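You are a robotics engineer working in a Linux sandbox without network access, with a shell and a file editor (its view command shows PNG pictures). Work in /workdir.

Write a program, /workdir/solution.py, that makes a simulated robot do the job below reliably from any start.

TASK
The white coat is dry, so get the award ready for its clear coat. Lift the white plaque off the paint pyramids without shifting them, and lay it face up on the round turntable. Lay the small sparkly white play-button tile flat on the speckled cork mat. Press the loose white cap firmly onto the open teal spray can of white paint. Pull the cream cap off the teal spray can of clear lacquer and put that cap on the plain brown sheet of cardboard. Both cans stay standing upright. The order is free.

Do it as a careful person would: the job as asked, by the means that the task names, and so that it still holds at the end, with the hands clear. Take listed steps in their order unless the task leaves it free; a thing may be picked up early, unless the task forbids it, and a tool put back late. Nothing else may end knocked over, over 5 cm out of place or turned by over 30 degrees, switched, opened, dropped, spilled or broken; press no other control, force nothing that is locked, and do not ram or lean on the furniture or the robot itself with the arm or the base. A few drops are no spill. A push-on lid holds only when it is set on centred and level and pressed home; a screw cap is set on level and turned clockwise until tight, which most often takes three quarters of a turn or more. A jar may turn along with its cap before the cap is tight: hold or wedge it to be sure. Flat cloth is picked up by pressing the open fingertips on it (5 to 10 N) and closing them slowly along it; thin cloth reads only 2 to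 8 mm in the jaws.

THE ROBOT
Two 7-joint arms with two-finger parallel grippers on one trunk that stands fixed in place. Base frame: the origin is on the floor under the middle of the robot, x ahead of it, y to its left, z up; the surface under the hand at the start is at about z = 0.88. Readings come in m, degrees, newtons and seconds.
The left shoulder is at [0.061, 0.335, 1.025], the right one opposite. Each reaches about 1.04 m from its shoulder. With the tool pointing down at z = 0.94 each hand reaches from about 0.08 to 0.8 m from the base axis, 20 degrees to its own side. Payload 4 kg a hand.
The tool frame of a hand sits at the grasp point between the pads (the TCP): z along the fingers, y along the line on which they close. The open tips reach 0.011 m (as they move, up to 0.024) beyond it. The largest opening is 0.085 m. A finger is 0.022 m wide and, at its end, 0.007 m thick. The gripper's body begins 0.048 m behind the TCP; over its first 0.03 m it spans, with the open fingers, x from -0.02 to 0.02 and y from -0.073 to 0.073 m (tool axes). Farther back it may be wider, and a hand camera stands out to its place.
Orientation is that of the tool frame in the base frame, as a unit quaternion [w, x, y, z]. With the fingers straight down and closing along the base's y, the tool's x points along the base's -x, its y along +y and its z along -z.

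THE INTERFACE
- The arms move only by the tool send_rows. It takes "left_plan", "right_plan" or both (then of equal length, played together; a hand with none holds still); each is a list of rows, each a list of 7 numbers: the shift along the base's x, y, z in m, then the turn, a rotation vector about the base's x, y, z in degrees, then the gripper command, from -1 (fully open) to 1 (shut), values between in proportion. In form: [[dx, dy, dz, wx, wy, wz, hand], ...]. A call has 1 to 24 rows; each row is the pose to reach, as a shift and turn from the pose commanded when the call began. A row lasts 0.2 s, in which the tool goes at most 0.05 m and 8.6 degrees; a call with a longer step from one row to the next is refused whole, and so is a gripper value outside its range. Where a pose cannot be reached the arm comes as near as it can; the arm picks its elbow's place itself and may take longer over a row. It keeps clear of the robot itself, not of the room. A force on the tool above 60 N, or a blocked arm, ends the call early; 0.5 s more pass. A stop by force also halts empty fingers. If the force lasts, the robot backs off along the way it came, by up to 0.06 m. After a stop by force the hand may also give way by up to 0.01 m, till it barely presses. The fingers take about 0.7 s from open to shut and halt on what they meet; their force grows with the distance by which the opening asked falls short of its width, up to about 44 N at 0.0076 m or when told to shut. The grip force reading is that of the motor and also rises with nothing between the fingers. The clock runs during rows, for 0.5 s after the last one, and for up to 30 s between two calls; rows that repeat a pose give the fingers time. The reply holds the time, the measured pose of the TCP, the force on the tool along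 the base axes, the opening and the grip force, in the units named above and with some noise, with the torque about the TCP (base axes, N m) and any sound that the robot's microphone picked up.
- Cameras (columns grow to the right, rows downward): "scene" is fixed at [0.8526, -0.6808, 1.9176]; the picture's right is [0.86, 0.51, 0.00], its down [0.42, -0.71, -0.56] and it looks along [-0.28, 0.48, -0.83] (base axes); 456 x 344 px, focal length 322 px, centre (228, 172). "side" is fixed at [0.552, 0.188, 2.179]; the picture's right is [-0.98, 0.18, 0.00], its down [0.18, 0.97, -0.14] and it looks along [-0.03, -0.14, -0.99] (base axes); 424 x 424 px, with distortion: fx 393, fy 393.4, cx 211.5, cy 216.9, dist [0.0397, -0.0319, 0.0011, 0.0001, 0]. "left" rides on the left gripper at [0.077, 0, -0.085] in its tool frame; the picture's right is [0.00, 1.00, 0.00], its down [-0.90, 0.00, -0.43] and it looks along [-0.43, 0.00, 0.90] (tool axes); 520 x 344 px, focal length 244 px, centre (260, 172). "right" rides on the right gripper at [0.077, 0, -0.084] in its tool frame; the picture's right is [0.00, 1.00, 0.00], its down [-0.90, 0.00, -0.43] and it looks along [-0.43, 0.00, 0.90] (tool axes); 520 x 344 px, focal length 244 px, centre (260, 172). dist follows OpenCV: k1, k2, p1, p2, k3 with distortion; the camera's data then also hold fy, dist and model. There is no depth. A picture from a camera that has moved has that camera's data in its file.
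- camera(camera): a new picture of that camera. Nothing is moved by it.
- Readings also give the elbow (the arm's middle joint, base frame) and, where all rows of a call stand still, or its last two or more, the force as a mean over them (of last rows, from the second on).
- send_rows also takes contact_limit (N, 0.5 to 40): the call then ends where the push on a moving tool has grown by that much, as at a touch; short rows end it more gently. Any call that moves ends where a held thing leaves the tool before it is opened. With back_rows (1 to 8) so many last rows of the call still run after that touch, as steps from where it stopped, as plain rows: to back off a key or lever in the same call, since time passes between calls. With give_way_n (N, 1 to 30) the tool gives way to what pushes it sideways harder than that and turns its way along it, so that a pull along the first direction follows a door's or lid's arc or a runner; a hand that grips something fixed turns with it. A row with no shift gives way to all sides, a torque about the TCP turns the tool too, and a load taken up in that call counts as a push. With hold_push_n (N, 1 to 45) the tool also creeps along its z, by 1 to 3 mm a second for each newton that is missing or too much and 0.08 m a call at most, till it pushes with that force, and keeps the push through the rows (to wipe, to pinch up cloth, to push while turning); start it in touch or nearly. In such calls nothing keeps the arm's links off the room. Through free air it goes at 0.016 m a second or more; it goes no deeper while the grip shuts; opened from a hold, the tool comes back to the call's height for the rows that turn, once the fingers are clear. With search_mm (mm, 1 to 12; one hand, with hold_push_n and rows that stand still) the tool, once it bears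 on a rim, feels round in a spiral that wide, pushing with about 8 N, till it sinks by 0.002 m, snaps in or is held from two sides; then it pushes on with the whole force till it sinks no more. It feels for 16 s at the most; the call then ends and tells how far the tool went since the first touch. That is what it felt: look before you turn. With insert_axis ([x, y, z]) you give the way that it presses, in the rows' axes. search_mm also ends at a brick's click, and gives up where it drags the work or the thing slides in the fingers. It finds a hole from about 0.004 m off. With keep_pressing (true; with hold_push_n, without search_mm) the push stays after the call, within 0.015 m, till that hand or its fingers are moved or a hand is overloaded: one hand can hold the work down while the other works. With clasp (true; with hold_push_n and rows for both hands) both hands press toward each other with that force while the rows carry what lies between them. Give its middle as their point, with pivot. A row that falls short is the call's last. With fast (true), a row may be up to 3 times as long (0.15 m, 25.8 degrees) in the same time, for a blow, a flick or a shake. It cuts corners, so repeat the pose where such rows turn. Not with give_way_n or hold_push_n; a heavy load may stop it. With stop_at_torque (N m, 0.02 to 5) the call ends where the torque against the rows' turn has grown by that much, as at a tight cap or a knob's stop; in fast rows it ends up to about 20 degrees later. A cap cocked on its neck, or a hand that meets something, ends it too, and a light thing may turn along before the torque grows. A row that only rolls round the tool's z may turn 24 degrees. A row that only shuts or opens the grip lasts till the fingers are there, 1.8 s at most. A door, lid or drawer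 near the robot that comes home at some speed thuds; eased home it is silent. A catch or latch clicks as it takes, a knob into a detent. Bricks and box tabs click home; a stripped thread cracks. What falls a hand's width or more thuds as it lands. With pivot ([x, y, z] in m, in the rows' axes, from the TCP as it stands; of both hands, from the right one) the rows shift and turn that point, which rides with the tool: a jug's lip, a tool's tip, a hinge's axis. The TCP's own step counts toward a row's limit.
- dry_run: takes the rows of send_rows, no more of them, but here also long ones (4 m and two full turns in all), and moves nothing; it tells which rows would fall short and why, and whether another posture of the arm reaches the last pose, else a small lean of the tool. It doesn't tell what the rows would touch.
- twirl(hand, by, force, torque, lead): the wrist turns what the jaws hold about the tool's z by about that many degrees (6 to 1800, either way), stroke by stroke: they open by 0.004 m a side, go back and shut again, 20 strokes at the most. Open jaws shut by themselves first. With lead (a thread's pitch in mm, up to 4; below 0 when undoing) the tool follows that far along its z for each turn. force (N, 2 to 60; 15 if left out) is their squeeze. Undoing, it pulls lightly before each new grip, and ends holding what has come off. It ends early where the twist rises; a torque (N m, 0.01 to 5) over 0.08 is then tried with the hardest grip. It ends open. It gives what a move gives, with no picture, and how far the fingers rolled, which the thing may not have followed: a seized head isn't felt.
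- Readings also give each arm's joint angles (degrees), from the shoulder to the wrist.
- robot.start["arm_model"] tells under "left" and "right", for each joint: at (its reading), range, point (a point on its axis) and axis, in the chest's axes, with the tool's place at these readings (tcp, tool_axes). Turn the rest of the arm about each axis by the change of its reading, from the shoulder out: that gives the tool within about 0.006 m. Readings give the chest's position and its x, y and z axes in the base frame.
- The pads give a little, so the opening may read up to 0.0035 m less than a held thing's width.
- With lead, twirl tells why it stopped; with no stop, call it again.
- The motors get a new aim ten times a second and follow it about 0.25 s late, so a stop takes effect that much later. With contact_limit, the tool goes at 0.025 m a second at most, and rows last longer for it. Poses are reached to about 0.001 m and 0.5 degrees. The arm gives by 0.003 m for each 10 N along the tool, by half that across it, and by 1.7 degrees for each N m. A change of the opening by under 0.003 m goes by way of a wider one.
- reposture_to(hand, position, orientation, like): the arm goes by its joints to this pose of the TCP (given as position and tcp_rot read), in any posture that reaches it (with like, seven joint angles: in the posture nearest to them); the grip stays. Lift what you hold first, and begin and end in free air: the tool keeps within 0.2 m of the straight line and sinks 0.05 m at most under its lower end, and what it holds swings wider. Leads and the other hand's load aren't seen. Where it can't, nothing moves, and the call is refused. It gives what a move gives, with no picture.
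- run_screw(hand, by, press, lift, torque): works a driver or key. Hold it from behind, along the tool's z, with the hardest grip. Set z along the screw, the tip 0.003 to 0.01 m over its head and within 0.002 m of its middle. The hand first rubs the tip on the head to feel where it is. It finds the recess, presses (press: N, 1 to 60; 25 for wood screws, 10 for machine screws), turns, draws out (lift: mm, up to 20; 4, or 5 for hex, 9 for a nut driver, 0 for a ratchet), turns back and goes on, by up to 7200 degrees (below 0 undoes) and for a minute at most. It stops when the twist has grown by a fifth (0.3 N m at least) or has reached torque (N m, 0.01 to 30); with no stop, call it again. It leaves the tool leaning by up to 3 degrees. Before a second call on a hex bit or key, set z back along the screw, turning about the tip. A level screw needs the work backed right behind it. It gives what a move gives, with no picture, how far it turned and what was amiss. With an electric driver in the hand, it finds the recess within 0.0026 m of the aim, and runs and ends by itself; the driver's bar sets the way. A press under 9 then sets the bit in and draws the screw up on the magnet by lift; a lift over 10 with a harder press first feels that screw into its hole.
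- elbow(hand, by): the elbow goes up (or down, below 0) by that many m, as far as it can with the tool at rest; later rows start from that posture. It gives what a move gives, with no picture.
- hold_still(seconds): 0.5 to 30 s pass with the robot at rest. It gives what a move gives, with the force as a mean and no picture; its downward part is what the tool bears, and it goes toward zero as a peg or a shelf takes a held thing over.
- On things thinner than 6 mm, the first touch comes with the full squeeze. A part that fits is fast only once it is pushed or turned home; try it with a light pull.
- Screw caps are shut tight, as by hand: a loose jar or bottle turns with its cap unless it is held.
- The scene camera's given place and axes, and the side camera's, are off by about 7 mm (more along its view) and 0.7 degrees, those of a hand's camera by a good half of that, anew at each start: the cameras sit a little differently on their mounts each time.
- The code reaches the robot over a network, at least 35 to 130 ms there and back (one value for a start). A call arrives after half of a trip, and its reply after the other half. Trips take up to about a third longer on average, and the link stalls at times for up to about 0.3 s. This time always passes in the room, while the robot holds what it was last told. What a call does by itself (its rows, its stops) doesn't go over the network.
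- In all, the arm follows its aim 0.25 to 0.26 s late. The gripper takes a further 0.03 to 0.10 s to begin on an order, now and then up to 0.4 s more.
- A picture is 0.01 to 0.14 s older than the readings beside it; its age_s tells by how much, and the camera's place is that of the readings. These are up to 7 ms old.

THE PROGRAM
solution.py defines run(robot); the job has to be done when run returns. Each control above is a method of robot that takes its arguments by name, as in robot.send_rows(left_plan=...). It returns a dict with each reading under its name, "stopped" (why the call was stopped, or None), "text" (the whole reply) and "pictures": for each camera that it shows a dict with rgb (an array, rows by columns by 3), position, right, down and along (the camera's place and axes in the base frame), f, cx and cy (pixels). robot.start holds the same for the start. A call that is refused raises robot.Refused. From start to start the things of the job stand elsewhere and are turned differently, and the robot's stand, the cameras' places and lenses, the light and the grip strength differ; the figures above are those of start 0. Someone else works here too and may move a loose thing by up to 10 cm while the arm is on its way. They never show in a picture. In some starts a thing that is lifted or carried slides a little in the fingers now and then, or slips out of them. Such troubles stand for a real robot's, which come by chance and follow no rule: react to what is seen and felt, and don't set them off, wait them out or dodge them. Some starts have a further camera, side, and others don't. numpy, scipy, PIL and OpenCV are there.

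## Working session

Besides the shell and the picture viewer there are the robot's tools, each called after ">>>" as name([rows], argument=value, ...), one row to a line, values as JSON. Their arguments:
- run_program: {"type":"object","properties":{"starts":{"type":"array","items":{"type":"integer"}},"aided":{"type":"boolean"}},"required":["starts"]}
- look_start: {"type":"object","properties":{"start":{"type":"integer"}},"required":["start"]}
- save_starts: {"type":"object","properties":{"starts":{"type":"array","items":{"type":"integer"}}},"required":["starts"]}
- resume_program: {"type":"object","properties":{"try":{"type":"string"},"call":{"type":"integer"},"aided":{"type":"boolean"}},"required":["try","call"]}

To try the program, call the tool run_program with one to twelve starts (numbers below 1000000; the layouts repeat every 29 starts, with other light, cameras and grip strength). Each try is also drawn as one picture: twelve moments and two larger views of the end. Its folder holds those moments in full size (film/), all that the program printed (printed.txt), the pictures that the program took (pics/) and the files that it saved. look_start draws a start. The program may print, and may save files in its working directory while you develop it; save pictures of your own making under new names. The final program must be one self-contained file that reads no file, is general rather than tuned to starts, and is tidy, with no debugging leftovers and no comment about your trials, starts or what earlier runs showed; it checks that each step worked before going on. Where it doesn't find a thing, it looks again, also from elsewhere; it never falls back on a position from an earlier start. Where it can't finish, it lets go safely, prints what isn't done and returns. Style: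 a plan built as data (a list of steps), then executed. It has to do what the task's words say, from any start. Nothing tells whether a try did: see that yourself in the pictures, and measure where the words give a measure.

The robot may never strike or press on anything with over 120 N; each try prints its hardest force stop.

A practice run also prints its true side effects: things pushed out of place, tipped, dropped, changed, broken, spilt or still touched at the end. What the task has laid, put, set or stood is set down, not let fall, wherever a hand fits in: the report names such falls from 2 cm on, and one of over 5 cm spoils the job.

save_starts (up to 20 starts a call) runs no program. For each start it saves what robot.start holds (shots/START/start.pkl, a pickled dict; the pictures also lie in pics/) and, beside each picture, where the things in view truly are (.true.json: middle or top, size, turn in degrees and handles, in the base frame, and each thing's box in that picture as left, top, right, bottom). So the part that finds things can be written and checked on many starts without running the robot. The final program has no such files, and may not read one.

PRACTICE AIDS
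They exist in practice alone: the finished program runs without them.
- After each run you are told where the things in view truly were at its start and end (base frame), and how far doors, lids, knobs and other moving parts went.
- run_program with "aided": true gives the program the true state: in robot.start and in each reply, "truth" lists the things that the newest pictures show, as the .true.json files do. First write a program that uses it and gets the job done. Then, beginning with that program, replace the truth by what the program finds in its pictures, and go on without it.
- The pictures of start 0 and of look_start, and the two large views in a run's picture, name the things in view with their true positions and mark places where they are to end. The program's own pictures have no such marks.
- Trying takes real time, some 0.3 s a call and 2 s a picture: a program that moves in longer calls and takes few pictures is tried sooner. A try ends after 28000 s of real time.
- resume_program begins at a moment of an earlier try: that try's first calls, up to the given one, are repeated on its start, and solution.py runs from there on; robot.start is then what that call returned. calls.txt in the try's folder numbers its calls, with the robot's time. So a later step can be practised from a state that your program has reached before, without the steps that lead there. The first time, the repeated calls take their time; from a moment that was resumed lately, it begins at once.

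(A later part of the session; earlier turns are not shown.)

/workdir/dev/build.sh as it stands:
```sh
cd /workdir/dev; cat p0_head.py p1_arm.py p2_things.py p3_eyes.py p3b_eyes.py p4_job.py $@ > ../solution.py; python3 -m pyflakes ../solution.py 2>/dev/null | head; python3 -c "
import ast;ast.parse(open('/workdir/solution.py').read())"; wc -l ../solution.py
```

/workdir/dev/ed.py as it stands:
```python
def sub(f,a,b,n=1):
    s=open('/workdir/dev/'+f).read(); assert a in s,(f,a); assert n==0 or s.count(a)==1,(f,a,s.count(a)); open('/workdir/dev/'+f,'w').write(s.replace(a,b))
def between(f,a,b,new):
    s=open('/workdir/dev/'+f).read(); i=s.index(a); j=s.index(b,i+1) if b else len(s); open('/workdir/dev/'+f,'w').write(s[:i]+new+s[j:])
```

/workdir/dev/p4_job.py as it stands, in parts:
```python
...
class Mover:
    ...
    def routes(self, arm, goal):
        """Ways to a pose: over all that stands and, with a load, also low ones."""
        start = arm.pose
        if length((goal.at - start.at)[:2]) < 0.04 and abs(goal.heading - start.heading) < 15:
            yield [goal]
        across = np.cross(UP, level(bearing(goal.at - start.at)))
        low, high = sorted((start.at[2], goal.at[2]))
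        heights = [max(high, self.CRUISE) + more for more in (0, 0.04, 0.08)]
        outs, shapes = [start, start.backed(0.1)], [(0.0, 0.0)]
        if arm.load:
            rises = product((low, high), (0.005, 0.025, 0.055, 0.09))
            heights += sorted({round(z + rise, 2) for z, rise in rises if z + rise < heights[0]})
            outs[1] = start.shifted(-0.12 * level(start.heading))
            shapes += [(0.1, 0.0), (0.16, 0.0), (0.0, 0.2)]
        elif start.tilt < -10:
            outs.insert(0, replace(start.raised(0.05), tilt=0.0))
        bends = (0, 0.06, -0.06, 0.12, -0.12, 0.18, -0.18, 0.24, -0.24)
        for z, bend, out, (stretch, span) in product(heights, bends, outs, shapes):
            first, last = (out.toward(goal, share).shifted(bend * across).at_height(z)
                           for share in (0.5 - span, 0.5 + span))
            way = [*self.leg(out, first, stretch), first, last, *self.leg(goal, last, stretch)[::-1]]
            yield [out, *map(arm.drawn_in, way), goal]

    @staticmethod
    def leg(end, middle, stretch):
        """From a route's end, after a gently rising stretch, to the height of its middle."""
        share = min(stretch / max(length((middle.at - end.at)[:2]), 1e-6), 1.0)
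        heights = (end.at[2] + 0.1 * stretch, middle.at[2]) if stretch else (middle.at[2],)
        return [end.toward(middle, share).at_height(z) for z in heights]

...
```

```bash
cd /workdir/dev; mkdir -p bak7; cp p*.py bak7/; python3 - <<'E'
from ed import *
sub('p4_job.py',"""            way = [*self.leg(out, first, stretch), first, last, *self.leg(goal, last, stretch)[::-1]]
            yield [out, *map(arm.drawn_in, way), goal]
""","""            rise, descent = self.leg(out, first, stretch), self.leg(goal, last, stretch)[::-1]
            yield [out, *map(arm.drawn_in, [*rise, first, last, *descent]), goal]
""")
E
sh build.sh; awk 'length>100' ../solution.py; sh build.sh p9_log.py
```

```text
1901 ../solution.py
1978 ../solution.py
```

>>> run_program(starts=[124,144,43,72,37,38,47,48,55,57,66,96], aided=true)

```text
start 124: the program ran to its end; ended at 367 s after 265 calls; force stops 0; side effects: none; picture: runs/025_start124/film.png
truly, at the start (base frame, m): painted plaque middle [0.589, -0.073, 0.936], turned -90.0 degrees; turntable top [0.46, -0.3, 0.909], turned -90.0 degrees; opal play button middle [0.349, 0.082, 0.883], turned 78.0 degrees; cork mat top [0.442, 0.577, 0.885], turned 77.0 degrees; white paint spray can middle [0.57, 0.199, 0.97], turned -74.0 degrees; lacquer spray can middle [0.784, -0.495, 0.97], turned 54.0 degrees; cardboard scrap middle [0.506, -0.534, 0.881], turned 98.0 degrees; white paint nozzle middle [0.57, 0.199, 1.072], slid to -0.0 (shut 0.0, open 0.003); spray can cap middle [0.44, 0.15, 0.905], turned -90.0 degrees; turntable plate middle [0.46, -0.3, 0.902], turned to 0.0 degrees (shut 0.0, open 360.0); paint pyramid middle [0.543, -0.135, 0.903], turned -79.0 degrees; paint pyramid middle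 [0.526, -0.03, 0.903], turned -91.0 degrees; paint pyramid middle [0.667, -0.134, 0.903], turned -82.0 degrees; paint pyramid middle [0.648, -0.02, 0.903], turned -52.0 degrees
truly, at the end (base frame, m): painted plaque middle [0.46, -0.3, 0.918], turned -90.0 degrees; turntable top [0.46, -0.3, 0.909], turned -90.0 degrees; opal play button middle [0.442, 0.578, 0.888], turned 122.0 degrees; cork mat top [0.442, 0.577, 0.885], turned 77.0 degrees; white paint spray can middle [0.571, 0.198, 0.97], turned -70.0 degrees; lacquer spray can middle [0.788, -0.495, 0.97], turned 54.0 degrees; cardboard scrap middle [0.506, -0.534, 0.881], turned 98.0 degrees; cork mat middle [0.442, 0.577, 0.882], turned 79.0 degrees; spray can cap middle [0.505, -0.532, 0.906], turned 51.0 degrees
truly, parts that move: white paint nozzle slides from 0 (shut) to 3 (open) mm: -0 at the start, -0 to -0 on the way, -0 at the end; turntable plate turns from 0 (shut) to 360 (open) degrees: 0 at the start, 0 to 0 on the way, 0 at the end; lacquer nozzle slides from 0 (shut) to 3 (open) mm: -0 at the start, -0 to -0 on the way, -0 at the end

start 144: the program ran to its end; ended at 473 s after 371 calls; force stops 0; side effects: none; picture: runs/025_start144/film.png
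truly, at the start (base frame, m): painted plaque middle [0.489, -0.073, 0.936], turned -90.0 degrees; turntable top [0.36, -0.3, 0.909], turned -90.0 degrees; opal play button middle [0.262, 0.049, 0.883], turned -13.0 degrees; cork mat top [0.33, 0.459, 0.885], turned 1.0 degrees; white paint spray can middle [0.449, 0.128, 0.97], turned 75.0 degrees; lacquer spray can middle [0.672, -0.626, 0.97], turned -44.0 degrees; cardboard scrap middle [0.428, -0.683, 0.881], turned -106.0 degrees; white paint nozzle middle [0.449, 0.128, 1.072], slid to -0.0 (shut 0.0, open 0.003); spray can cap middle [0.34, 0.15, 0.905], turned -90.0 degrees; paint pyramid middle [0.426, -0.03, 0.903], turned -91.0 degrees; paint pyramid middle [0.548, -0.02, 0.903], turned -52.0 degrees; turntable plate middle [0.36, -0.3, 0.902], turned to 0.0 degrees (shut 0.0, open 360.0); paint pyramid middle [0.443, -0.135, 0.903], turned -79.0 degrees; paint pyramid middle [0.567, -0.134, 0.903], turned -82.0 degrees; used tape loop middle [0.521, -0.334, 0.888], turned -95.0 degrees
truly, at the end (base frame, m): painted plaque middle [0.361, -0.299, 0.918], turned -90.0 degrees; turntable top [0.36, -0.3, 0.909], turned -90.0 degrees; opal play button middle [0.327, 0.459, 0.888], turned -12.0 degrees; cork mat top [0.33, 0.459, 0.885], turned 1.0 degrees; white paint spray can middle [0.449, 0.128, 0.97], turned 75.0 degrees; lacquer spray can middle [0.673, -0.627, 0.97], turned -43.0 degrees; cardboard scrap middle [0.428, -0.683, 0.881], turned -106.0 degrees; spray can cap middle [0.427, -0.684, 0.906], turned -44.0 degrees; cork mat middle [0.33, 0.459, 0.882], turned 3.0 degrees; mixing cup middle [0.525, 0.515, 0.908], turned -90.0 degrees; lacquer nozzle middle [0.673, -0.627, 1.072],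 slid to -0.0 (shut 0.0, open 0.003); resin mould middle [0.54, 0.675, 0.888], turned -90.0 degrees; turntable plate middle [0.36, -0.3, 0.902], turned to -0.2 degrees (shut 0.0, open 360.0)
truly, parts that move: white paint nozzle slides from 0 (shut) to 3 (open) mm: -0 at the start, -0 to -0 on the way, -0 at the end; turntable plate turns from 0 (shut) to 360 (open) degrees: 0 at the start, -0.2 to 0 on the way, -0.2 at the end; glue gun switch slides from 0 (shut) to 8 (open) mm: 0 at the start, 0 to 0 on the way, 0 at the end; glue gun trigger slides from 0 (shut) to 10 (open) mm: -0 at the start, -0 to -0 on the way, -0 at the end; lacquer nozzle slides from 0 (shut) to 3 (open) mm: -0 at the start, -0 to -0 on the way, -0 at the end
Trouble: the lacquer can has slid down onto the table.
Trouble: the cream cap has slid far in the fingers.
Trouble: the lacquer can has slid down onto the table.
Trouble: the lacquer can has slid down onto the table.

start 43: the program ran to its end; ended at 284 s after 188 calls; force stops 0; side effects: none; picture: runs/025_start43/film.png
truly, at the start (base frame, m): painted plaque middle [0.539, -0.023, 0.936], turned -90.0 degrees; turntable top [0.41, -0.25, 0.909], turned -90.0 degrees; opal play button middle [0.328, 0.086, 0.883], turned -163.0 degrees; cork mat top [0.372, 0.585, 0.885], turned -16.0 degrees; white paint spray can middle [0.372, 0.304, 0.97], turned -92.0 degrees; lacquer spray can middle [0.678, -0.18, 0.97], turned 159.0 degrees; cardboard scrap middle [0.551, -0.625, 0.881], turned -48.0 degrees; white paint nozzle middle [0.372, 0.304, 1.072], slid to -0.0 (shut 0.0, open 0.003); paint pyramid middle [0.493, -0.085, 0.903], turned -79.0 degrees; paint pyramid middle [0.476, 0.02, 0.903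], turned -91.0 degrees; turntable plate middle [0.41, -0.25, 0.902], turned to 0.0 degrees (shut 0.0, open 360.0); spray can cap middle [0.39, 0.2, 0.905], turned -90.0 degrees; spray can cap middle [0.678, -0.18, 1.061], turned 159.0 degrees; paint pyramid middle [0.617, -0.084, 0.903], turned -82.0 degrees; paint pyramid middle [0.598, 0.03, 0.903], turned -52.0 degrees; used tape loop middle [0.571, -0.284, 0.888], turned -95.0 degrees
truly, at the end (base frame, m): painted plaque middle [0.409, -0.251, 0.918], turned -90.0 degrees; turntable top [0.41, -0.25, 0.909], turned -90.0 degrees; opal play button middle [0.372, 0.585, 0.888], turned -163.0 degrees; cork mat top [0.372, 0.585, 0.885], turned -16.0 degrees; white paint spray can middle [0.372, 0.304, 0.97], turned -92.0 degrees; lacquer spray can middle [0.678, -0.18, 0.97], turned 159.0 degrees; cardboard scrap middle [0.551, -0.625, 0.881], turned -48.0 degrees; cork mat middle [0.372, 0.585, 0.882], turned -15.0 degrees; spray can cap middle [0.372, 0.304, 1.061], turned -111.0 degrees; spray can cap middle [0.554, -0.626, 0.906], turned 159.0 degrees; mixing cup middle [0.575, 0.565, 0.908], turned -90.0 degrees
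truly, parts that move: white paint nozzle slides from 0 (shut) to 3 (open) mm: -0 at the start, -0 to -0 on the way, -0 at the end; turntable plate turns from 0 (shut) to 360 (open) degrees: 0 at the start, 0 to 0.1 on the way, 0.1 at the end; glue gun switch slides from 0 (shut) to 8 (open) mm: 0 at the start, 0 to 0 on the way, 0 at the end; glue gun trigger slides from 0 (shut) to 10 (open) mm: -0 at the start, -0 to -0 on the way, -0 at the end; lacquer nozzle slides from 0 (shut) to 3 (open) mm: -0 at the start, -0 to -0 on the way, -0 at the end

start 72: the program ran to its end; ended at 330 s after 220 calls; force stops 0; side effects: none; picture: runs/025_start72/film.png
truly, at the start (base frame, m): painted plaque middle [0.539, -0.023, 0.936], turned -90.0 degrees; turntable top [0.41, -0.25, 0.909], turned -90.0 degrees; opal play button middle [0.328, 0.086, 0.883], turned -163.0 degrees; cork mat top [0.372, 0.585, 0.885], turned -16.0 degrees; white paint spray can middle [0.372, 0.304, 0.97], turned -92.0 degrees; lacquer spray can middle [0.678, -0.18, 0.97], turned 159.0 degrees; cardboard scrap middle [0.551, -0.625, 0.881], turned -48.0 degrees; white paint nozzle middle [0.372, 0.304, 1.072], slid to -0.0 (shut 0.0, open 0.003); spray can cap middle [0.39, 0.2, 0.905], turned -90.0 degrees; paint pyramid middle [0.493, -0.085, 0.903], turned -79.0 degrees; paint pyramid middle [0.476, 0.02, 0.903], turned -91.0 degrees; turntable plate middle [0.41, -0.25, 0.902], turned to 0.0 degrees (shut 0.0, open 360.0); spray can cap middle [0.678, -0.18, 1.061], turned 159.0 degrees; paint pyramid middle [0.598, 0.03, 0.903], turned -52.0 degrees; paint pyramid middle [0.617, -0.084, 0.903], turned -82.0 degrees; used tape loop middle [0.571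, -0.284, 0.888], turned -95.0 degrees
truly, at the end (base frame, m): painted plaque middle [0.41, -0.249, 0.918], turned -90.0 degrees; turntable top [0.41, -0.25, 0.909], turned -90.0 degrees; opal play button middle [0.372, 0.585, 0.888], turned -162.0 degrees; cork mat top [0.372, 0.585, 0.885], turned -16.0 degrees; white paint spray can middle [0.371, 0.304, 0.97], turned -92.0 degrees; lacquer spray can middle [0.678, -0.181, 0.97], turned 159.0 degrees; cardboard scrap middle [0.551, -0.625, 0.881], turned -48.0 degrees; cork mat middle [0.372, 0.585, 0.882], turned -15.0 degrees; spray can cap middle [0.371, 0.304, 1.061], turned -114.0 degrees; spray can cap middle [0.552, -0.626, 0.906], turned 151.0 degrees; mixing cup middle [0.575, 0.565, 0.908], turned -90.0 degrees
truly, parts that move: white paint nozzle slides from 0 (shut) to 3 (open) mm: -0 at the start, -0 to -0 on the way, -0 at the end; turntable plate turns from 0 (shut) to 360 (open) degrees: 0 at the start, 0 to 0.1 on the way, 0.1 at the end; glue gun switch slides from 0 (shut) to 8 (open) mm: 0 at the start, 0 to 0 on the way, 0 at the end; glue gun trigger slides from 0 (shut) to 10 (open) mm: -0 at the start, -0 to -0 on the way, -0 at the end; lacquer nozzle slides from 0 (shut) to 3 (open) mm: -0 at the start, -0 to -0 on the way, -0 at the end
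Trouble: the tile has slipped from the fingers.

start 37: the program ran to its end; ended at 406 s after 289 calls; force stops 0; side effects: none; picture: runs/025_start37/film.png
truly, at the start (base frame, m): painted plaque middle [0.589, -0.073, 0.936], turned -90.0 degrees; turntable top [0.46, -0.3, 0.909], turned -90.0 degrees; opal play button middle [0.349, 0.082, 0.883], turned 78.0 degrees; cork mat top [0.442, 0.577, 0.885], turned 77.0 degrees; white paint spray can middle [0.57, 0.199, 0.97], turned -74.0 degrees; lacquer spray can middle [0.784, -0.495, 0.97], turned 54.0 degrees; cardboard scrap middle [0.506, -0.534, 0.881], turned 98.0 degrees; white paint nozzle middle [0.57, 0.199, 1.072], slid to -0.0 (shut 0.0, open 0.003); spray can cap middle [0.44, 0.15, 0.905], turned -90.0 degrees; turntable plate middle [0.46, -0.3, 0.902], turned to 0.0 degrees (shut 0.0, open 360.0); paint pyramid middle [0.526, -0.03, 0.903], turned -91.0 degrees; paint pyramid middle [0.543, -0.135, 0.903], turned -79.0 degrees; paint pyramid middle [0.648, -0.02, 0.903], turned -52.0 degrees; paint pyramid middle [0.667, -0.134, 0.903], turned -82.0 degrees
truly, at the end (base frame, m): painted plaque middle [0.461, -0.301, 0.918], turned -90.0 degrees; turntable top [0.46, -0.3, 0.909], turned -90.0 degrees; opal play button middle [0.442, 0.577, 0.888], turned 122.0 degrees; cork mat top [0.442, 0.577, 0.885], turned 77.0 degrees; white paint spray can middle [0.57, 0.199, 0.97], turned -73.0 degrees; lacquer spray can middle [0.786, -0.494, 0.97], turned 54.0 degrees; cardboard scrap middle [0.506, -0.533, 0.881], turned 98.0 degrees; cork mat middle [0.442, 0.577, 0.882], turned 79.0 degrees; spray can cap middle [0.508, -0.532, 0.906], turned 51.0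 degrees
truly, parts that move: white paint nozzle slides from 0 (shut) to 3 (open) mm: -0 at the start, -0 to -0 on the way, -0 at the end; turntable plate turns from 0 (shut) to 360 (open) degrees: 0 at the start, 0 to 0.4 on the way, 0.4 at the end; lacquer nozzle slides from 0 (shut) to 3 (open) mm: -0 at the start, -0 to -0 on the way, -0 at the end; glue gun trigger slides from 0 (shut) to 10 (open) mm: -0 at the start, -0 to -0 on the way, -0 at the end
Trouble: the tile has slipped from the fingers.

start 38: the program ran to its end; ended at 403 s after 271 calls; force stops 0; side effects: none; picture: runs/025_start38/film.png
truly, at the start (base frame, m): painted plaque middle [0.439, -0.023, 0.936], turned -90.0 degrees; turntable top [0.31, -0.25, 0.909], turned -90.0 degrees; opal play button middle [0.264, 0.076, 0.883], turned -19.0 degrees; cork mat top [0.297, 0.496, 0.885], turned 165.0 degrees; white paint spray can middle [0.541, 0.322, 0.97], turned -37.0 degrees; lacquer spray can middle [0.668, -0.545, 0.97], turned -171.0 degrees; cardboard scrap middle [0.339, -0.596, 0.881], turned 175.0 degrees; paint pyramid middle [0.393, -0.085, 0.903], turned -79.0 degrees; white paint nozzle middle [0.541, 0.322, 1.072], slid to -0.0 (shut 0.0, open 0.003); turntable plate middle [0.31, -0.25, 0.902], turned to 0.0 degrees (shut 0.0, open 360.0); spray can cap middle [0.29, 0.2, 0.905], turned -90.0 degrees; paint pyramid middle [0.376, 0.02, 0.903], turned -91.0 degrees; paint pyramid middle [0.517, -0.084, 0.903], turned -82.0 degrees; paint pyramid middle [0.498, 0.03, 0.903], turned -52.0 degrees; used tape loop middle [0.471, -0.284, 0.888], turned -95.0 degrees
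truly, at the end (base frame, m): painted plaque middle [0.311, -0.251, 0.918], turned -90.0 degrees; turntable top [0.31, -0.25, 0.909], turned -90.0 degrees; opal play button middle [0.296, 0.496, 0.888], turned -19.0 degrees; cork mat top [0.297, 0.496, 0.885], turned 165.0 degrees; white paint spray can middle [0.54, 0.322, 0.97], turned -37.0 degrees; lacquer spray can middle [0.67, -0.545, 0.97], turned -173.0 degrees; cardboard scrap middle [0.34, -0.596, 0.881], turned 175.0 degrees; spray can cap middle [0.337, -0.596, 0.906], turned 159.0 degrees; cork mat middle [0.297, 0.496, 0.882], turned 166.0 degrees; mixing cup middle [0.475, 0.565, 0.908], turned -90.0 degrees; white paint nozzle middle [0.54, 0.322, 1.072], slid to -0.0 (shut 0.0, open 0.003); spray can cap middle [0.54, 0.322, 1.061], turned -92.0 degrees; resin mould middle [0.49, 0.725, 0.888], turned -90.0 degrees; lacquer nozzle middle [0.67, -0.545, 1.072], slid to -0.0 (shut 0.0, open 0.003); lid middle [0.65, 0.735, 1.008], turned -80.0 degrees; hot glue gun middle [0.625, 0.615, 0.949], turned 180.0 degrees
truly, parts that move: white paint nozzle slides from 0 (shut) to 3 (open) mm: -0 at the start, -0 to -0 on the way, -0 at the end; turntable plate turns from 0 (shut) to 360 (open) degrees: 0 at the start, 0 to 0.2 on the way, 0.1 at the end; glue gun switch slides from 0 (shut) to 8 (open) mm: 0 at the start, 0 to 0 on the way, 0 at the end; glue gun trigger slides from 0 (shut) to 10 (open) mm: -0 at the start, -0 to -0 on the way, -0 at the end; lacquer nozzle slides from 0 (shut) to 3 (open) mm: -0 at the start, -0 to -0 on the way, -0 at the end

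start 47: the program ran to its end; ended at 430 s after 315 calls; force stops 0; side effects: none; picture: runs/025_start47/film.png
truly, at the start (base frame, m): painted plaque middle [0.539, -0.023, 0.936], turned -90.0 degrees; turntable top [0.41, -0.25, 0.909], turned -90.0 degrees; opal play button middle [0.366, 0.109, 0.883], turned -1.0 degrees; cork mat top [0.383, 0.414, 0.885], turned -158.0 degrees; white paint spray can middle [0.546, 0.148, 0.97], turned 67.0 degrees; lacquer spray can middle [0.668, -0.575, 0.97], turned -24.0 degrees; cardboard scrap middle [0.373, -0.569, 0.881], turned 58.0 degrees; white paint nozzle middle [0.546, 0.148, 1.072], slid to -0.0 (shut 0.0, open 0.003); spray can cap middle [0.39, 0.2, 0.905], turned -90.0 degrees; paint pyramid middle [0.476, 0.02, 0.903], turned -91.0 degrees; turntable plate middle [0.41, -0.25, 0.902], turned to 0.0 degrees (shut 0.0, open 360.0); paint pyramid middle [0.493, -0.085, 0.903], turned -79.0 degrees; paint pyramid middle [0.598, 0.03, 0.903], turned -52.0 degrees; cork mat middle [0.383, 0.414, 0.882], turned -156.0 degrees; paint pyramid middle [0.617, -0.084, 0.903], turned -82.0 degrees; used tape loop middle [0.571, -0.284, 0.888], turned -95.0 degrees
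truly, at the end (base frame, m): painted plaque middle [0.411, -0.25, 0.918], turned -90.0 degrees; turntable top [0.41, -0.25, 0.909], turned -90.0 degrees; opal play button middle [0.383, 0.414, 0.888], turned -1.0 degrees; cork mat top [0.383, 0.414, 0.885], turned -158.0 degrees; white paint spray can middle [0.546, 0.149, 0.97], turned 68.0 degrees; lacquer spray can middle [0.669, -0.577, 0.97], turned -19.0 degrees; cardboard scrap middle [0.366, -0.579, 0.881], turned 57.0 degrees; spray can cap middle [0.365, -0.578, 0.906], turned -36.0 degrees; cork mat middle [0.383, 0.414, 0.882], turned -156.0 degrees; lacquer nozzle middle [0.669, -0.577, 1.072], slid to -0.0 (shut 0.0, open 0.003); mixing cup middle [0.575, 0.565, 0.908], turned -90.0 degrees; resin mould middle [0.59, 0.725, 0.888], turned -90.0 degrees
truly, parts that move: white paint nozzle slides from 0 (shut) to 3 (open) mm: -0 at the start, -0 to -0 on the way, -0 at the end; turntable plate turns from 0 (shut) to 360 (open) degrees: 0 at the start, 0 to 0 on the way, -0 at the end; glue gun switch slides from 0 (shut) to 8 (open) mm: 0 at the start, 0 to 0 on the way, 0 at the end; lacquer nozzle slides from 0 (shut) to 3 (open) mm: -0 at the start, -0 to -0 on the way, -0 at the end
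Trouble: the cream cap has slid far in the fingers.
Trouble: the lacquer can has slid down onto the table.

start 48: the program ran to its end; ended at 386 s after 269 calls; force stops 0; side effects: none; picture: runs/025_start48/film.png
truly, at the start (base frame, m): painted plaque middle [0.539, -0.023, 0.936], turned -90.0 degrees; turntable top [0.41, -0.25, 0.909], turned -90.0 degrees; opal play button middle [0.34, 0.091, 0.883], turned 51.0 degrees; cork mat top [0.396, 0.403, 0.885], turned 94.0 degrees; white paint spray can middle [0.68, 0.203, 0.97], turned -172.0 degrees; lacquer spray can middle [0.604, -0.55, 0.97], turned -127.0 degrees; cardboard scrap middle [0.395, -0.631, 0.881], turned 166.0 degrees; turntable plate middle [0.41, -0.25, 0.902], turned to 0.0 degrees (shut 0.0, open 360.0); spray can cap middle [0.39, 0.2, 0.905], turned -90.0 degrees; paint pyramid middle [0.493, -0.085, 0.903], turned -79.0 degrees; paint pyramid middle [0.476, 0.02, 0.903], turned -91.0 degrees; white paint nozzle middle [0.68, 0.203, 1.072], slid to -0.0 (shut 0.0, open 0.003); used tape loop middle [0.571, -0.284, 0.888], turned -95.0 degrees; paint pyramid middle [0.617, -0.084, 0.903], turned -82.0 degrees; cork mat middle [0.396, 0.403, 0.882], turned 95.0 degrees; paint pyramid middle [0.598, 0.03, 0.903], turned -52.0 degrees
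truly, at the end (base frame, m): painted plaque middle [0.411, -0.252, 0.918], turned -90.0 degrees; turntable top [0.41, -0.25, 0.909], turned -90.0 degrees; opal play button middle [0.395, 0.403, 0.888], turned 101.0 degrees; cork mat top [0.396, 0.403, 0.885], turned 94.0 degrees; white paint spray can middle [0.68, 0.202, 0.97], turned -171.0 degrees; lacquer spray can middle [0.605, -0.553, 0.97], turned -127.0 degrees; cardboard scrap middle [0.395, -0.631, 0.881], turned 166.0 degrees; spray can cap middle [0.391, -0.629, 0.906], turned -120.0 degrees; lacquer nozzle middle [0.605, -0.553, 1.072], slid to -0.0 (shut 0.0, open 0.003); cork mat middle [0.396, 0.403, 0.882], turned 95.0 degrees; mixing cup middle [0.575, 0.565, 0.908], turned -90.0 degrees
truly, parts that move: turntable plate turns from 0 (shut) to 360 (open) degrees: 0 at the start, 0 to 0 on the way, -0 at the end; white paint nozzle slides from 0 (shut) to 3 (open) mm: -0 at the start, -0 to -0 on the way, -0 at the end; glue gun switch slides from 0 (shut) to 8 (open) mm: 0 at the start, 0 to 0 on the way, 0 at the end; lacquer nozzle slides from 0 (shut) to 3 (open) mm: -0 at the start, -0 to -0 on the way, -0 at the end

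start 55: the program ran to its end; ended at 417 s after 296 calls; force stops 0; side effects: none; picture: runs/025_start55/film.png
truly, at the start (base frame, m): painted plaque middle [0.589, -0.023, 0.936], turned -90.0 degrees; turntable top [0.46, -0.25, 0.909], turned -90.0 degrees; opal play button middle [0.426, 0.1, 0.883], turned 60.0 degrees; cork mat top [0.483, 0.364, 0.885], turned 175.0 degrees; white paint spray can middle [0.72, 0.208, 0.97], turned -171.0 degrees; lacquer spray can middle [0.651, -0.625, 0.97], turned -36.0 degrees; cardboard scrap middle [0.463, -0.677, 0.881], turned -5.0 degrees; turntable plate middle [0.46, -0.25, 0.902], turned to 0.0 degrees (shut 0.0, open 360.0); spray can cap middle [0.44, 0.2, 0.905], turned -90.0 degrees; paint pyramid middle [0.543, -0.085, 0.903], turned -79.0 degrees; paint pyramid middle [0.526, 0.02, 0.903], turned -91.0 degrees; used tape loop middle [0.621, -0.284, 0.888], turned -95.0 degrees; cork mat middle [0.483, 0.364, 0.882], turned 177.0 degrees; white paint nozzle middle [0.72, 0.208, 1.072], slid to -0.0 (shut 0.0, open 0.003); paint pyramid middle [0.667, -0.084, 0.903], turned -82.0 degrees; paint pyramid middle [0.648, 0.03, 0.903], turned -52.0 degrees
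truly, at the end (base frame, m): painted plaque middle [0.46, -0.25, 0.918], turned -90.0 degrees; turntable top [0.46, -0.25, 0.909], turned -90.0 degrees; opal play button middle [0.483, 0.363, 0.888], turned 60.0 degrees; cork mat top [0.483, 0.364, 0.885], turned 175.0 degrees; white paint spray can middle [0.72, 0.208, 0.97], turned -171.0 degrees; lacquer spray can middle [0.651, -0.626, 0.97], turned -36.0 degrees; cardboard scrap middle [0.463, -0.677, 0.881], turned -5.0 degrees; spray can cap middle [0.465, -0.677, 0.906], turned -28.0 degrees; cork mat middle [0.483, 0.364, 0.882], turned 177.0 degrees; mixing cup middle [0.625, 0.565, 0.908], turned -90.0 degrees
truly, parts that move: turntable plate turns from 0 (shut) to 360 (open) degrees: 0 at the start, -0.1 to 0 on the way, -0.1 at the end; white paint nozzle slides from 0 (shut) to 3 (open) mm: -0 at the start, -0 to -0 on the way, -0 at the end; glue gun switch slides from 0 (shut) to 8 (open) mm: 0 at the start, 0 to 0 on the way, 0 at the end; lacquer nozzle slides from 0 (shut) to 3 (open) mm: -0 at the start, -0 to -0 on the way, -0 at the end
Trouble: the tile has slipped from the fingers.

start 57: the program ran to its end; ended at 456 s after 319 calls; force stops 0; side effects: none; picture: runs/025_start57/film.png
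truly, at the start (base frame, m): painted plaque middle [0.489, -0.073, 0.936], turned -90.0 degrees; turntable top [0.36, -0.3, 0.909], turned -90.0 degrees; opal play button middle [0.262, 0.049, 0.883], turned -13.0 degrees; cork mat top [0.33, 0.459, 0.885], turned 1.0 degrees; white paint spray can middle [0.449, 0.128, 0.97], turned 75.0 degrees; lacquer spray can middle [0.672, -0.626, 0.97], turned -44.0 degrees; cardboard scrap middle [0.428, -0.683, 0.881], turned -106.0 degrees; white paint nozzle middle [0.449, 0.128, 1.072], slid to -0.0 (shut 0.0, open 0.003); spray can cap middle [0.34, 0.15, 0.905], turned -90.0 degrees; turntable plate middle [0.36, -0.3, 0.902], turned to 0.0 degrees (shut 0.0, open 360.0); paint pyramid middle [0.443, -0.135, 0.903], turned -79.0 degrees; paint pyramid middle [0.426, -0.03, 0.903], turned -91.0 degrees; paint pyramid middle [0.567, -0.134, 0.903], turned -82.0 degrees; used tape loop middle [0.521, -0.334, 0.888], turned -95.0 degrees; paint pyramid middle [0.548, -0.02, 0.903], turned -52.0 degrees
truly, at the end (base frame, m): painted plaque middle [0.361, -0.3, 0.918], turned -90.0 degrees; turntable top [0.36, -0.3, 0.909], turned -90.0 degrees; opal play button middle [0.33, 0.458, 0.888], turned -12.0 degrees; cork mat top [0.33, 0.459, 0.885], turned 1.0 degrees; white paint spray can middle [0.449, 0.128, 0.97], turned 75.0 degrees; lacquer spray can middle [0.673, -0.626, 0.97], turned -45.0 degrees; cardboard scrap middle [0.428, -0.683, 0.881], turned -106.0 degrees; spray can cap middle [0.43, -0.685, 0.906], turned -42.0 degrees; cork mat middle [0.33, 0.459, 0.882], turned 3.0 degrees; mixing cup middle [0.525, 0.515, 0.908], turned -90.0 degrees; lacquer nozzle middle [0.673, -0.626, 1.072], slid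 to -0.0 (shut 0.0, open 0.003); resin mould middle [0.54, 0.675, 0.888], turned -90.0 degrees; turntable plate middle [0.36, -0.3, 0.902], turned to -0.2 degrees (shut 0.0, open 360.0)
truly, parts that move: white paint nozzle slides from 0 (shut) to 3 (open) mm: -0 at the start, -0 to -0 on the way, -0 at the end; turntable plate turns from 0 (shut) to 360 (open) degrees: 0 at the start, -0.2 to 0 on the way, -0.2 at the end; glue gun switch slides from 0 (shut) to 8 (open) mm: 0 at the start, 0 to 0 on the way, 0 at the end; glue gun trigger slides from 0 (shut) to 10 (open) mm: -0 at the start, -0 to -0 on the way, -0 at the end; lacquer nozzle slides from 0 (shut) to 3 (open) mm: -0 at the start, -0 to -0 on the way, -0 at the end
Trouble: the tile has slipped from the fingers.
Trouble: the lacquer can has slid down onto the table.

start 66: the program ran to its end; ended at 652 s after 446 calls; force stops 0; side effects: none; picture: runs/025_start66/film.png
truly, at the start (base frame, m): painted plaque middle [0.589, -0.073, 0.936], turned -90.0 degrees; turntable top [0.46, -0.3, 0.909], turned -90.0 degrees; opal play button middle [0.349, 0.082, 0.883], turned 78.0 degrees; cork mat top [0.442, 0.577, 0.885], turned 77.0 degrees; white paint spray can middle [0.57, 0.199, 0.97], turned -74.0 degrees; lacquer spray can middle [0.784, -0.495, 0.97], turned 54.0 degrees; cardboard scrap middle [0.506, -0.534, 0.881], turned 98.0 degrees; white paint nozzle middle [0.57, 0.199, 1.072], slid to -0.0 (shut 0.0, open 0.003); spray can cap middle [0.44, 0.15, 0.905], turned -90.0 degrees; turntable plate middle [0.46, -0.3, 0.902], turned to 0.0 degrees (shut 0.0, open 360.0); paint pyramid middle [0.543, -0.135, 0.903], turned -79.0 degrees; paint pyramid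 middle [0.526, -0.03, 0.903], turned -91.0 degrees; paint pyramid middle [0.667, -0.134, 0.903], turned -82.0 degrees; paint pyramid middle [0.648, -0.02, 0.903], turned -52.0 degrees; used tape loop middle [0.621, -0.334, 0.888], turned -95.0 degrees
truly, at the end (base frame, m): painted plaque middle [0.46, -0.301, 0.918], turned -90.0 degrees; turntable top [0.46, -0.3, 0.909], turned -90.0 degrees; opal play button middle [0.441, 0.579, 0.888], turned 123.0 degrees; cork mat top [0.442, 0.577, 0.885], turned 77.0 degrees; white paint spray can middle [0.57, 0.199, 0.97], turned -74.0 degrees; lacquer spray can middle [0.785, -0.495, 0.97], turned 44.0 degrees; cardboard scrap middle [0.506, -0.534, 0.881], turned 98.0 degrees; cork mat middle [0.442, 0.577, 0.882], turned 79.0 degrees; spray can cap middle [0.506, -0.53, 0.906], turned 51.0 degrees
truly, parts that move: white paint nozzle slides from 0 (shut) to 3 (open) mm: -0 at the start, -0 to -0 on the way, -0 at the end; turntable plate turns from 0 (shut) to 360 (open) degrees: 0 at the start, -0.4 to 0 on the way, -0.4 at the end; glue gun trigger slides from 0 (shut) to 10 (open) mm: -0 at the start, -0 to -0 on the way, -0 at the end; lacquer nozzle slides from 0 (shut) to 3 (open) mm: -0 at the start, -0 to -0 on the way, -0 at the end
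Trouble: the white cap has slipped from the fingers.
Trouble: the tile has slipped from the fingers.
Trouble: the tile has slipped from the fingers.
Trouble: the lacquer can has slid down onto the table.

start 96: the program ran to its end; ended at 416 s after 287 calls; force stops 0; side effects: none; picture: runs/025_start96/film.png
truly, at the start (base frame, m): painted plaque middle [0.439, -0.023, 0.936], turned -90.0 degrees; turntable top [0.31, -0.25, 0.909], turned -90.0 degrees; opal play button middle [0.264, 0.076, 0.883], turned -19.0 degrees; cork mat top [0.297, 0.496, 0.885], turned 165.0 degrees; white paint spray can middle [0.541, 0.322, 0.97], turned -37.0 degrees; lacquer spray can middle [0.668, -0.545, 0.97], turned -171.0 degrees; cardboard scrap middle [0.339, -0.596, 0.881], turned 175.0 degrees; spray can cap middle [0.29, 0.2, 0.905], turned -90.0 degrees; white paint nozzle middle [0.541, 0.322, 1.072], slid to -0.0 (shut 0.0, open 0.003); paint pyramid middle [0.376, 0.02, 0.903], turned -91.0 degrees; turntable plate middle [0.31, -0.25, 0.902], turned to 0.0 degrees (shut 0.0, open 360.0); paint pyramid middle [0.498, 0.03, 0.903], turned -52.0 degrees; paint pyramid middle [0.393, -0.085, 0.903], turned -79.0 degrees; used tape loop middle [0.471, -0.284, 0.888], turned -95.0 degrees; paint pyramid middle [0.517, -0.084, 0.903], turned -82.0 degrees
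truly, at the end (base frame, m): painted plaque middle [0.311, -0.249, 0.918], turned -90.0 degrees; turntable top [0.31, -0.25, 0.909], turned -90.0 degrees; opal play button middle [0.295, 0.495, 0.888], turned -20.0 degrees; cork mat top [0.297, 0.496, 0.885], turned 165.0 degrees; white paint spray can middle [0.541, 0.322, 0.97], turned -37.0 degrees; lacquer spray can middle [0.67, -0.545, 0.97], turned -171.0 degrees; cardboard scrap middle [0.339, -0.596, 0.881], turned 175.0 degrees; spray can cap middle [0.337, -0.598, 0.906], turned 173.0 degrees; cork mat middle [0.297, 0.496, 0.882], turned 166.0 degrees; mixing cup middle [0.475, 0.565, 0.908], turned -90.0 degrees; white paint nozzle middle [0.541, 0.322, 1.072], slid to -0.0 (shut 0.0, open 0.003); spray can cap middle [0.541, 0.322, 1.061], turned -92.0 degrees; resin mould middle [0.49, 0.725, 0.888], turned -90.0 degrees; lid middle [0.65, 0.735, 1.008], turned -80.0 degrees; hot glue gun middle [0.625, 0.615, 0.949], turned 180.0 degrees; glue gun trigger middle [0.629, 0.615, 0.935], slid to -0.0 (shut 0.0, open 0.01)
truly, parts that move: white paint nozzle slides from 0 (shut) to 3 (open) mm: -0 at the start, -0 to -0 on the way, -0 at the end; turntable plate turns from 0 (shut) to 360 (open) degrees: 0 at the start, -0.1 to 0 on the way, -0.1 at the end; glue gun switch slides from 0 (shut) to 8 (open) mm: 0 at the start, 0 to 0 on the way, 0 at the end; glue gun trigger slides from 0 (shut) to 10 (open) mm: -0 at the start, -0 to -0 on the way, -0 at the end; lacquer nozzle slides from 0 (shut) to 3 (open) mm: -0 at the start, -0 to -0 on the way, -0 at the end
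Trouble: the tile has slipped from the fingers.
```

```bash
cd /workdir/runs; for d in 025_*; do echo "== $d  mingap $(grep -o 'gap[-0-9.]*' $d/trace.txt | sed 's/gap//' | sort -n | head -1) $(tail -1 $d/trace.txt)"; grep '^>>' $d/trace.txt | grep -v '>> Done' ; grep -c '>> Done' $d/trace.txt; done; ls 025_start144; cat 025_start144/printed.txt
```

```text
== 025_start124  mingap 0.063 cpu 73.582312428
6
== 025_start144  mingap 0.068 cpu 104.550057625
>> Trouble: the lacquer can has slid down onto the table.
>> Trouble: the cream cap has slid far in the fingers.
>> Trouble: the lacquer can has slid down onto the table.
>> Trouble: the lacquer can has slid down onto the table.
6
== 025_start37  mingap 0.065 cpu 86.837172126
>> Trouble: the tile has slipped from the fingers.
6
== 025_start38  mingap 0.062 cpu 79.475651036
6
== 025_start43  mingap 0.093 cpu 76.263858104
6
== 025_start47  mingap 0.067 cpu 92.930394564
>> Trouble: the cream cap has slid far in the fingers.
>> Trouble: the lacquer can has slid down onto the table.
6
== 025_start48  mingap 0.064 cpu 83.563682896
6
== 025_start55  mingap 0.066 cpu 101.136336777
>> Trouble: the tile has slipped from the fingers.
6
== 025_start57  mingap 0.067 cpu 99.585459023
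>> Trouble: the tile has slipped from the fingers.
>> Trouble: the lacquer can has slid down onto the table.
6
== 025_start66  mingap 0.063 cpu 182.077716205
>> Trouble: the white cap has slipped from the fingers.
>> Trouble: the tile has slipped from the fingers.
>> Trouble: the tile has slipped from the fingers.
>> Trouble: the lacquer can has slid down onto the table.
6
== 025_start72  mingap 0.086 cpu 85.857649795
>> Trouble: the tile has slipped from the fingers.
6
== 025_start96  mingap 0.075 cpu 100.18272001
>> Trouble: the tile has slipped from the fingers.
6
calls.txt
film
film.png
log.pkl
pics
printed.txt
solution.py
trace.txt
Trouble: the lacquer can has slid down onto the table.
Trouble: the cream cap has slid far in the fingers.
Trouble: the lacquer can has slid down onto the table.
Trouble: the lacquer can has slid down onto the table.
```

```bash
cd /workdir/runs; grep -n '>> Trouble' 025_start144/trace.txt; n=$(grep -n '>> Trouble' 025_start144/trace.txt | head -1 | cut -d: -f1); sed -n "$((n-14)),$((n+14))p" 025_start144/trace.txt | cut -c1-260 | sed -e 's/J\[[^]]*\] //'
```

```text
150:>> Trouble: the lacquer can has slid down onto the table.
245:>> Trouble: the cream cap has slid far in the fingers.
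306:>> Trouble: the lacquer can has slid down onto the table.
339:>> Trouble: the lacquer can has slid down onto the table.
   = look OK [0.66] need 0.32 moved 0.8 lacquer can mid [0.6728, -0.6269, 0.983] yaw -0 lean 0.0 err 0.8,-0.9,13.0 truetilt 0
 177.8 R go<close_in<approach<take<shift_can<pull_cap_off n1 p[0.6386, -0.5799, 0.9808] h-56 t78 F[0.5, -0.3, -0.4] op0.0852 Esag0.01,gap0.095  
#34 camera right picture<look<look<close_in<approach<take lacquer can
   = look OK [0.64] need 0.32 moved 0.4 lacquer can mid [0.6724, -0.6269, 0.983] yaw -0 lean 0.0 err 0.4,-0.9,13.0 truetilt 0
 179.0 R go<take<shift_can<pull_cap_off n1 p[0.6469, -0.5919, 0.9771] h-56 t78 F[-0.3, 0.3, -0.2] op0.0852 Esag0.00,gap0.092  
 181.3 R feel<take<shift_can<pull_cap_off n9 p[0.6717, -0.626, 0.9681] h-56 t78 F[0.4, -0.1, 0.8] op0.0852 Esag0.00,gap0.087  
 182.1 R go<trim<take<shift_can<pull_cap_off n1 p[0.6718, -0.6261, 0.9681] h-56 t78 F[0.9, -0.2, 0.5] op0.0852 Esag0.01,gap0.087  
 183.3 R set_opening<grip<take<shift_can<pull_cap_off n2 p[0.6718, -0.6261, 0.9682] h-56 t78 F[0.1, 0.4, 0.3] op0.0699 Esag0.01,gap0.087  
 184.5 R set_opening<grip<take<shift_can<pull_cap_off n2 p[0.6718, -0.6259, 0.9682] h-56 t78 F[0.5, 0.9, -0.1] op0.0652 Esag0.01,gap0.087  
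 185.4 R set_opening<grip<take<shift_can<pull_cap_off n2 p[0.6718, -0.626, 0.9682] h-56 t78 F[0.3, 0.4, -0.8] op0.0652 Esag0.01,gap0.087  
 186.4 R go<lift<shift_can<pull_cap_off n1 p[0.6718, -0.626, 0.9751] h-56 t78 F[0.3, -0.4, -4.1] op0.0652 Esag0.00,gap0.094  
#35 camera right picture<look_in_hand<lift<shift_can<pull_cap_off lacquer can [lacquer can [0.672, -0.626, 0.97]->[0.672, -0.626, 0.978] yaw -44.0 tilt 0] [cream cap [0.672, -0.626, 1.061]->[0.672, -0.626, 1.069] yaw -44.0 tilt 0]
   = look_in_hand OK [0.60 0.54] need 0.32 moved 2.8 lacquer can mid [0.6706, -0.6251, 0.9913] yaw 0 lean 0.0 err -1.4,0.9,13.3 truetilt 0
 193.0 R feel<follow<travel<carry<shift_can<pull_cap_off n24 p[0.6445, -0.5871, 0.9756] h-56 t78 F[0.2, 0.2, -0.9] op0.0666 Esag0.00,gap0.090  stopped in row 12 (right hand): the force on the tool changed by as much as was aske
>> Trouble: the lacquer can has slid down onto the table.
 194.2 R set_opening<let_go<empty_hand n2 p[0.645, -0.587, 0.9754] h-56 t78 F[-0.1, -0.1, 0.2] op0.0847 Esag0.00,gap0.090  
 195.3 R go<let_go<empty_hand n3 p[0.6231, -0.5538, 0.9834] h-56 t78 F[0.0, -0.3, -0.2] op0.0847 Esag0.00,gap0.098  
 196.3 R go<withdraw<let_go<empty_hand n2 p[0.5889, -0.506, 0.9978] h-56 t78 F[0.7, 0.5, -0.4] op0.0847 Esag0.00,gap0.113  
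 198.8 R go<follow<travel<choose<approach<take n4 p[0.5853, -0.5059, 1.1386] h-53 t50 F[-0.4, -0.6, -0.6] op0.0847 Esag0.00,gap0.134  
#36 camera right picture<look<look<close_in<approach<take lacquer can [lacquer can [0.672, -0.626, 0.978]->[0.644, -0.586, 0.97] yaw -45.0 tilt 0] [cream cap [0.672, -0.626, 1.069]->[0.644, -0.586, 1.061] yaw -45.0 tilt 0]
   = look OK [0.65] need 0.32 moved 1.2 lacquer can mid [0.6443, -0.5865, 0.9832] yaw -0 lean 0.4 err 0.3,-0.5,13.2 truetilt 0
 200.3 R go<lower_sideways<close_in<approach<take<shift_can n1 p[0.5861, -0.5061, 1.1164] h-53 t54 F[-0.5, -0.6, 0.4] op0.0847 Esag0.00,gap0.134  
 201.1 R go<lower_sideways<close_in<approach<take<shift_can n1 p[0.5861, -0.5069, 1.094] h-53 t58 F[0.1, -0.3, -0.8] op0.0847 Esag0.00,gap0.134  
 201.9 R go<lower_sideways<close_in<approach<take<shift_can n1 p[0.5863, -0.5069, 1.0723] h-53 t62 F[0.1, -0.1, 0.3] op0.0847 Esag0.00,gap0.133  
 202.9 R go<lower_sideways<close_in<approach<take<shift_can n1 p[0.5859, -0.5076, 1.0515] h-53 t66 F[-0.8, -0.4, 0.1] op0.0847 Esag0.00,gap0.132  
 203.7 R go<lower_sideways<close_in<approach<take<shift_can n1 p[0.5856, -0.5075, 1.0317] h-54 t70 F[0.5, 0.4, -0.6] op0.0847 Esag0.00,gap0.131  
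 204.5 R go<lower_sideways<close_in<approach<take<shift_can n1 p[0.5868, -0.508, 1.0097] h-53 t74 F[1.2, -0.4, 0.5] op0.0847 Esag-0.00,gap0.129  
 205.3 R go<lower_sideways<close_in<approach<take<shift_can n1 p[0.5868, -0.5073, 0.9896] h-53 t78 F[0.4, -0.4, 0.7] op0.0847 Esag0.00,gap0.105  
#37 camera right picture<look<look<close_in<approach<take lacquer can
```

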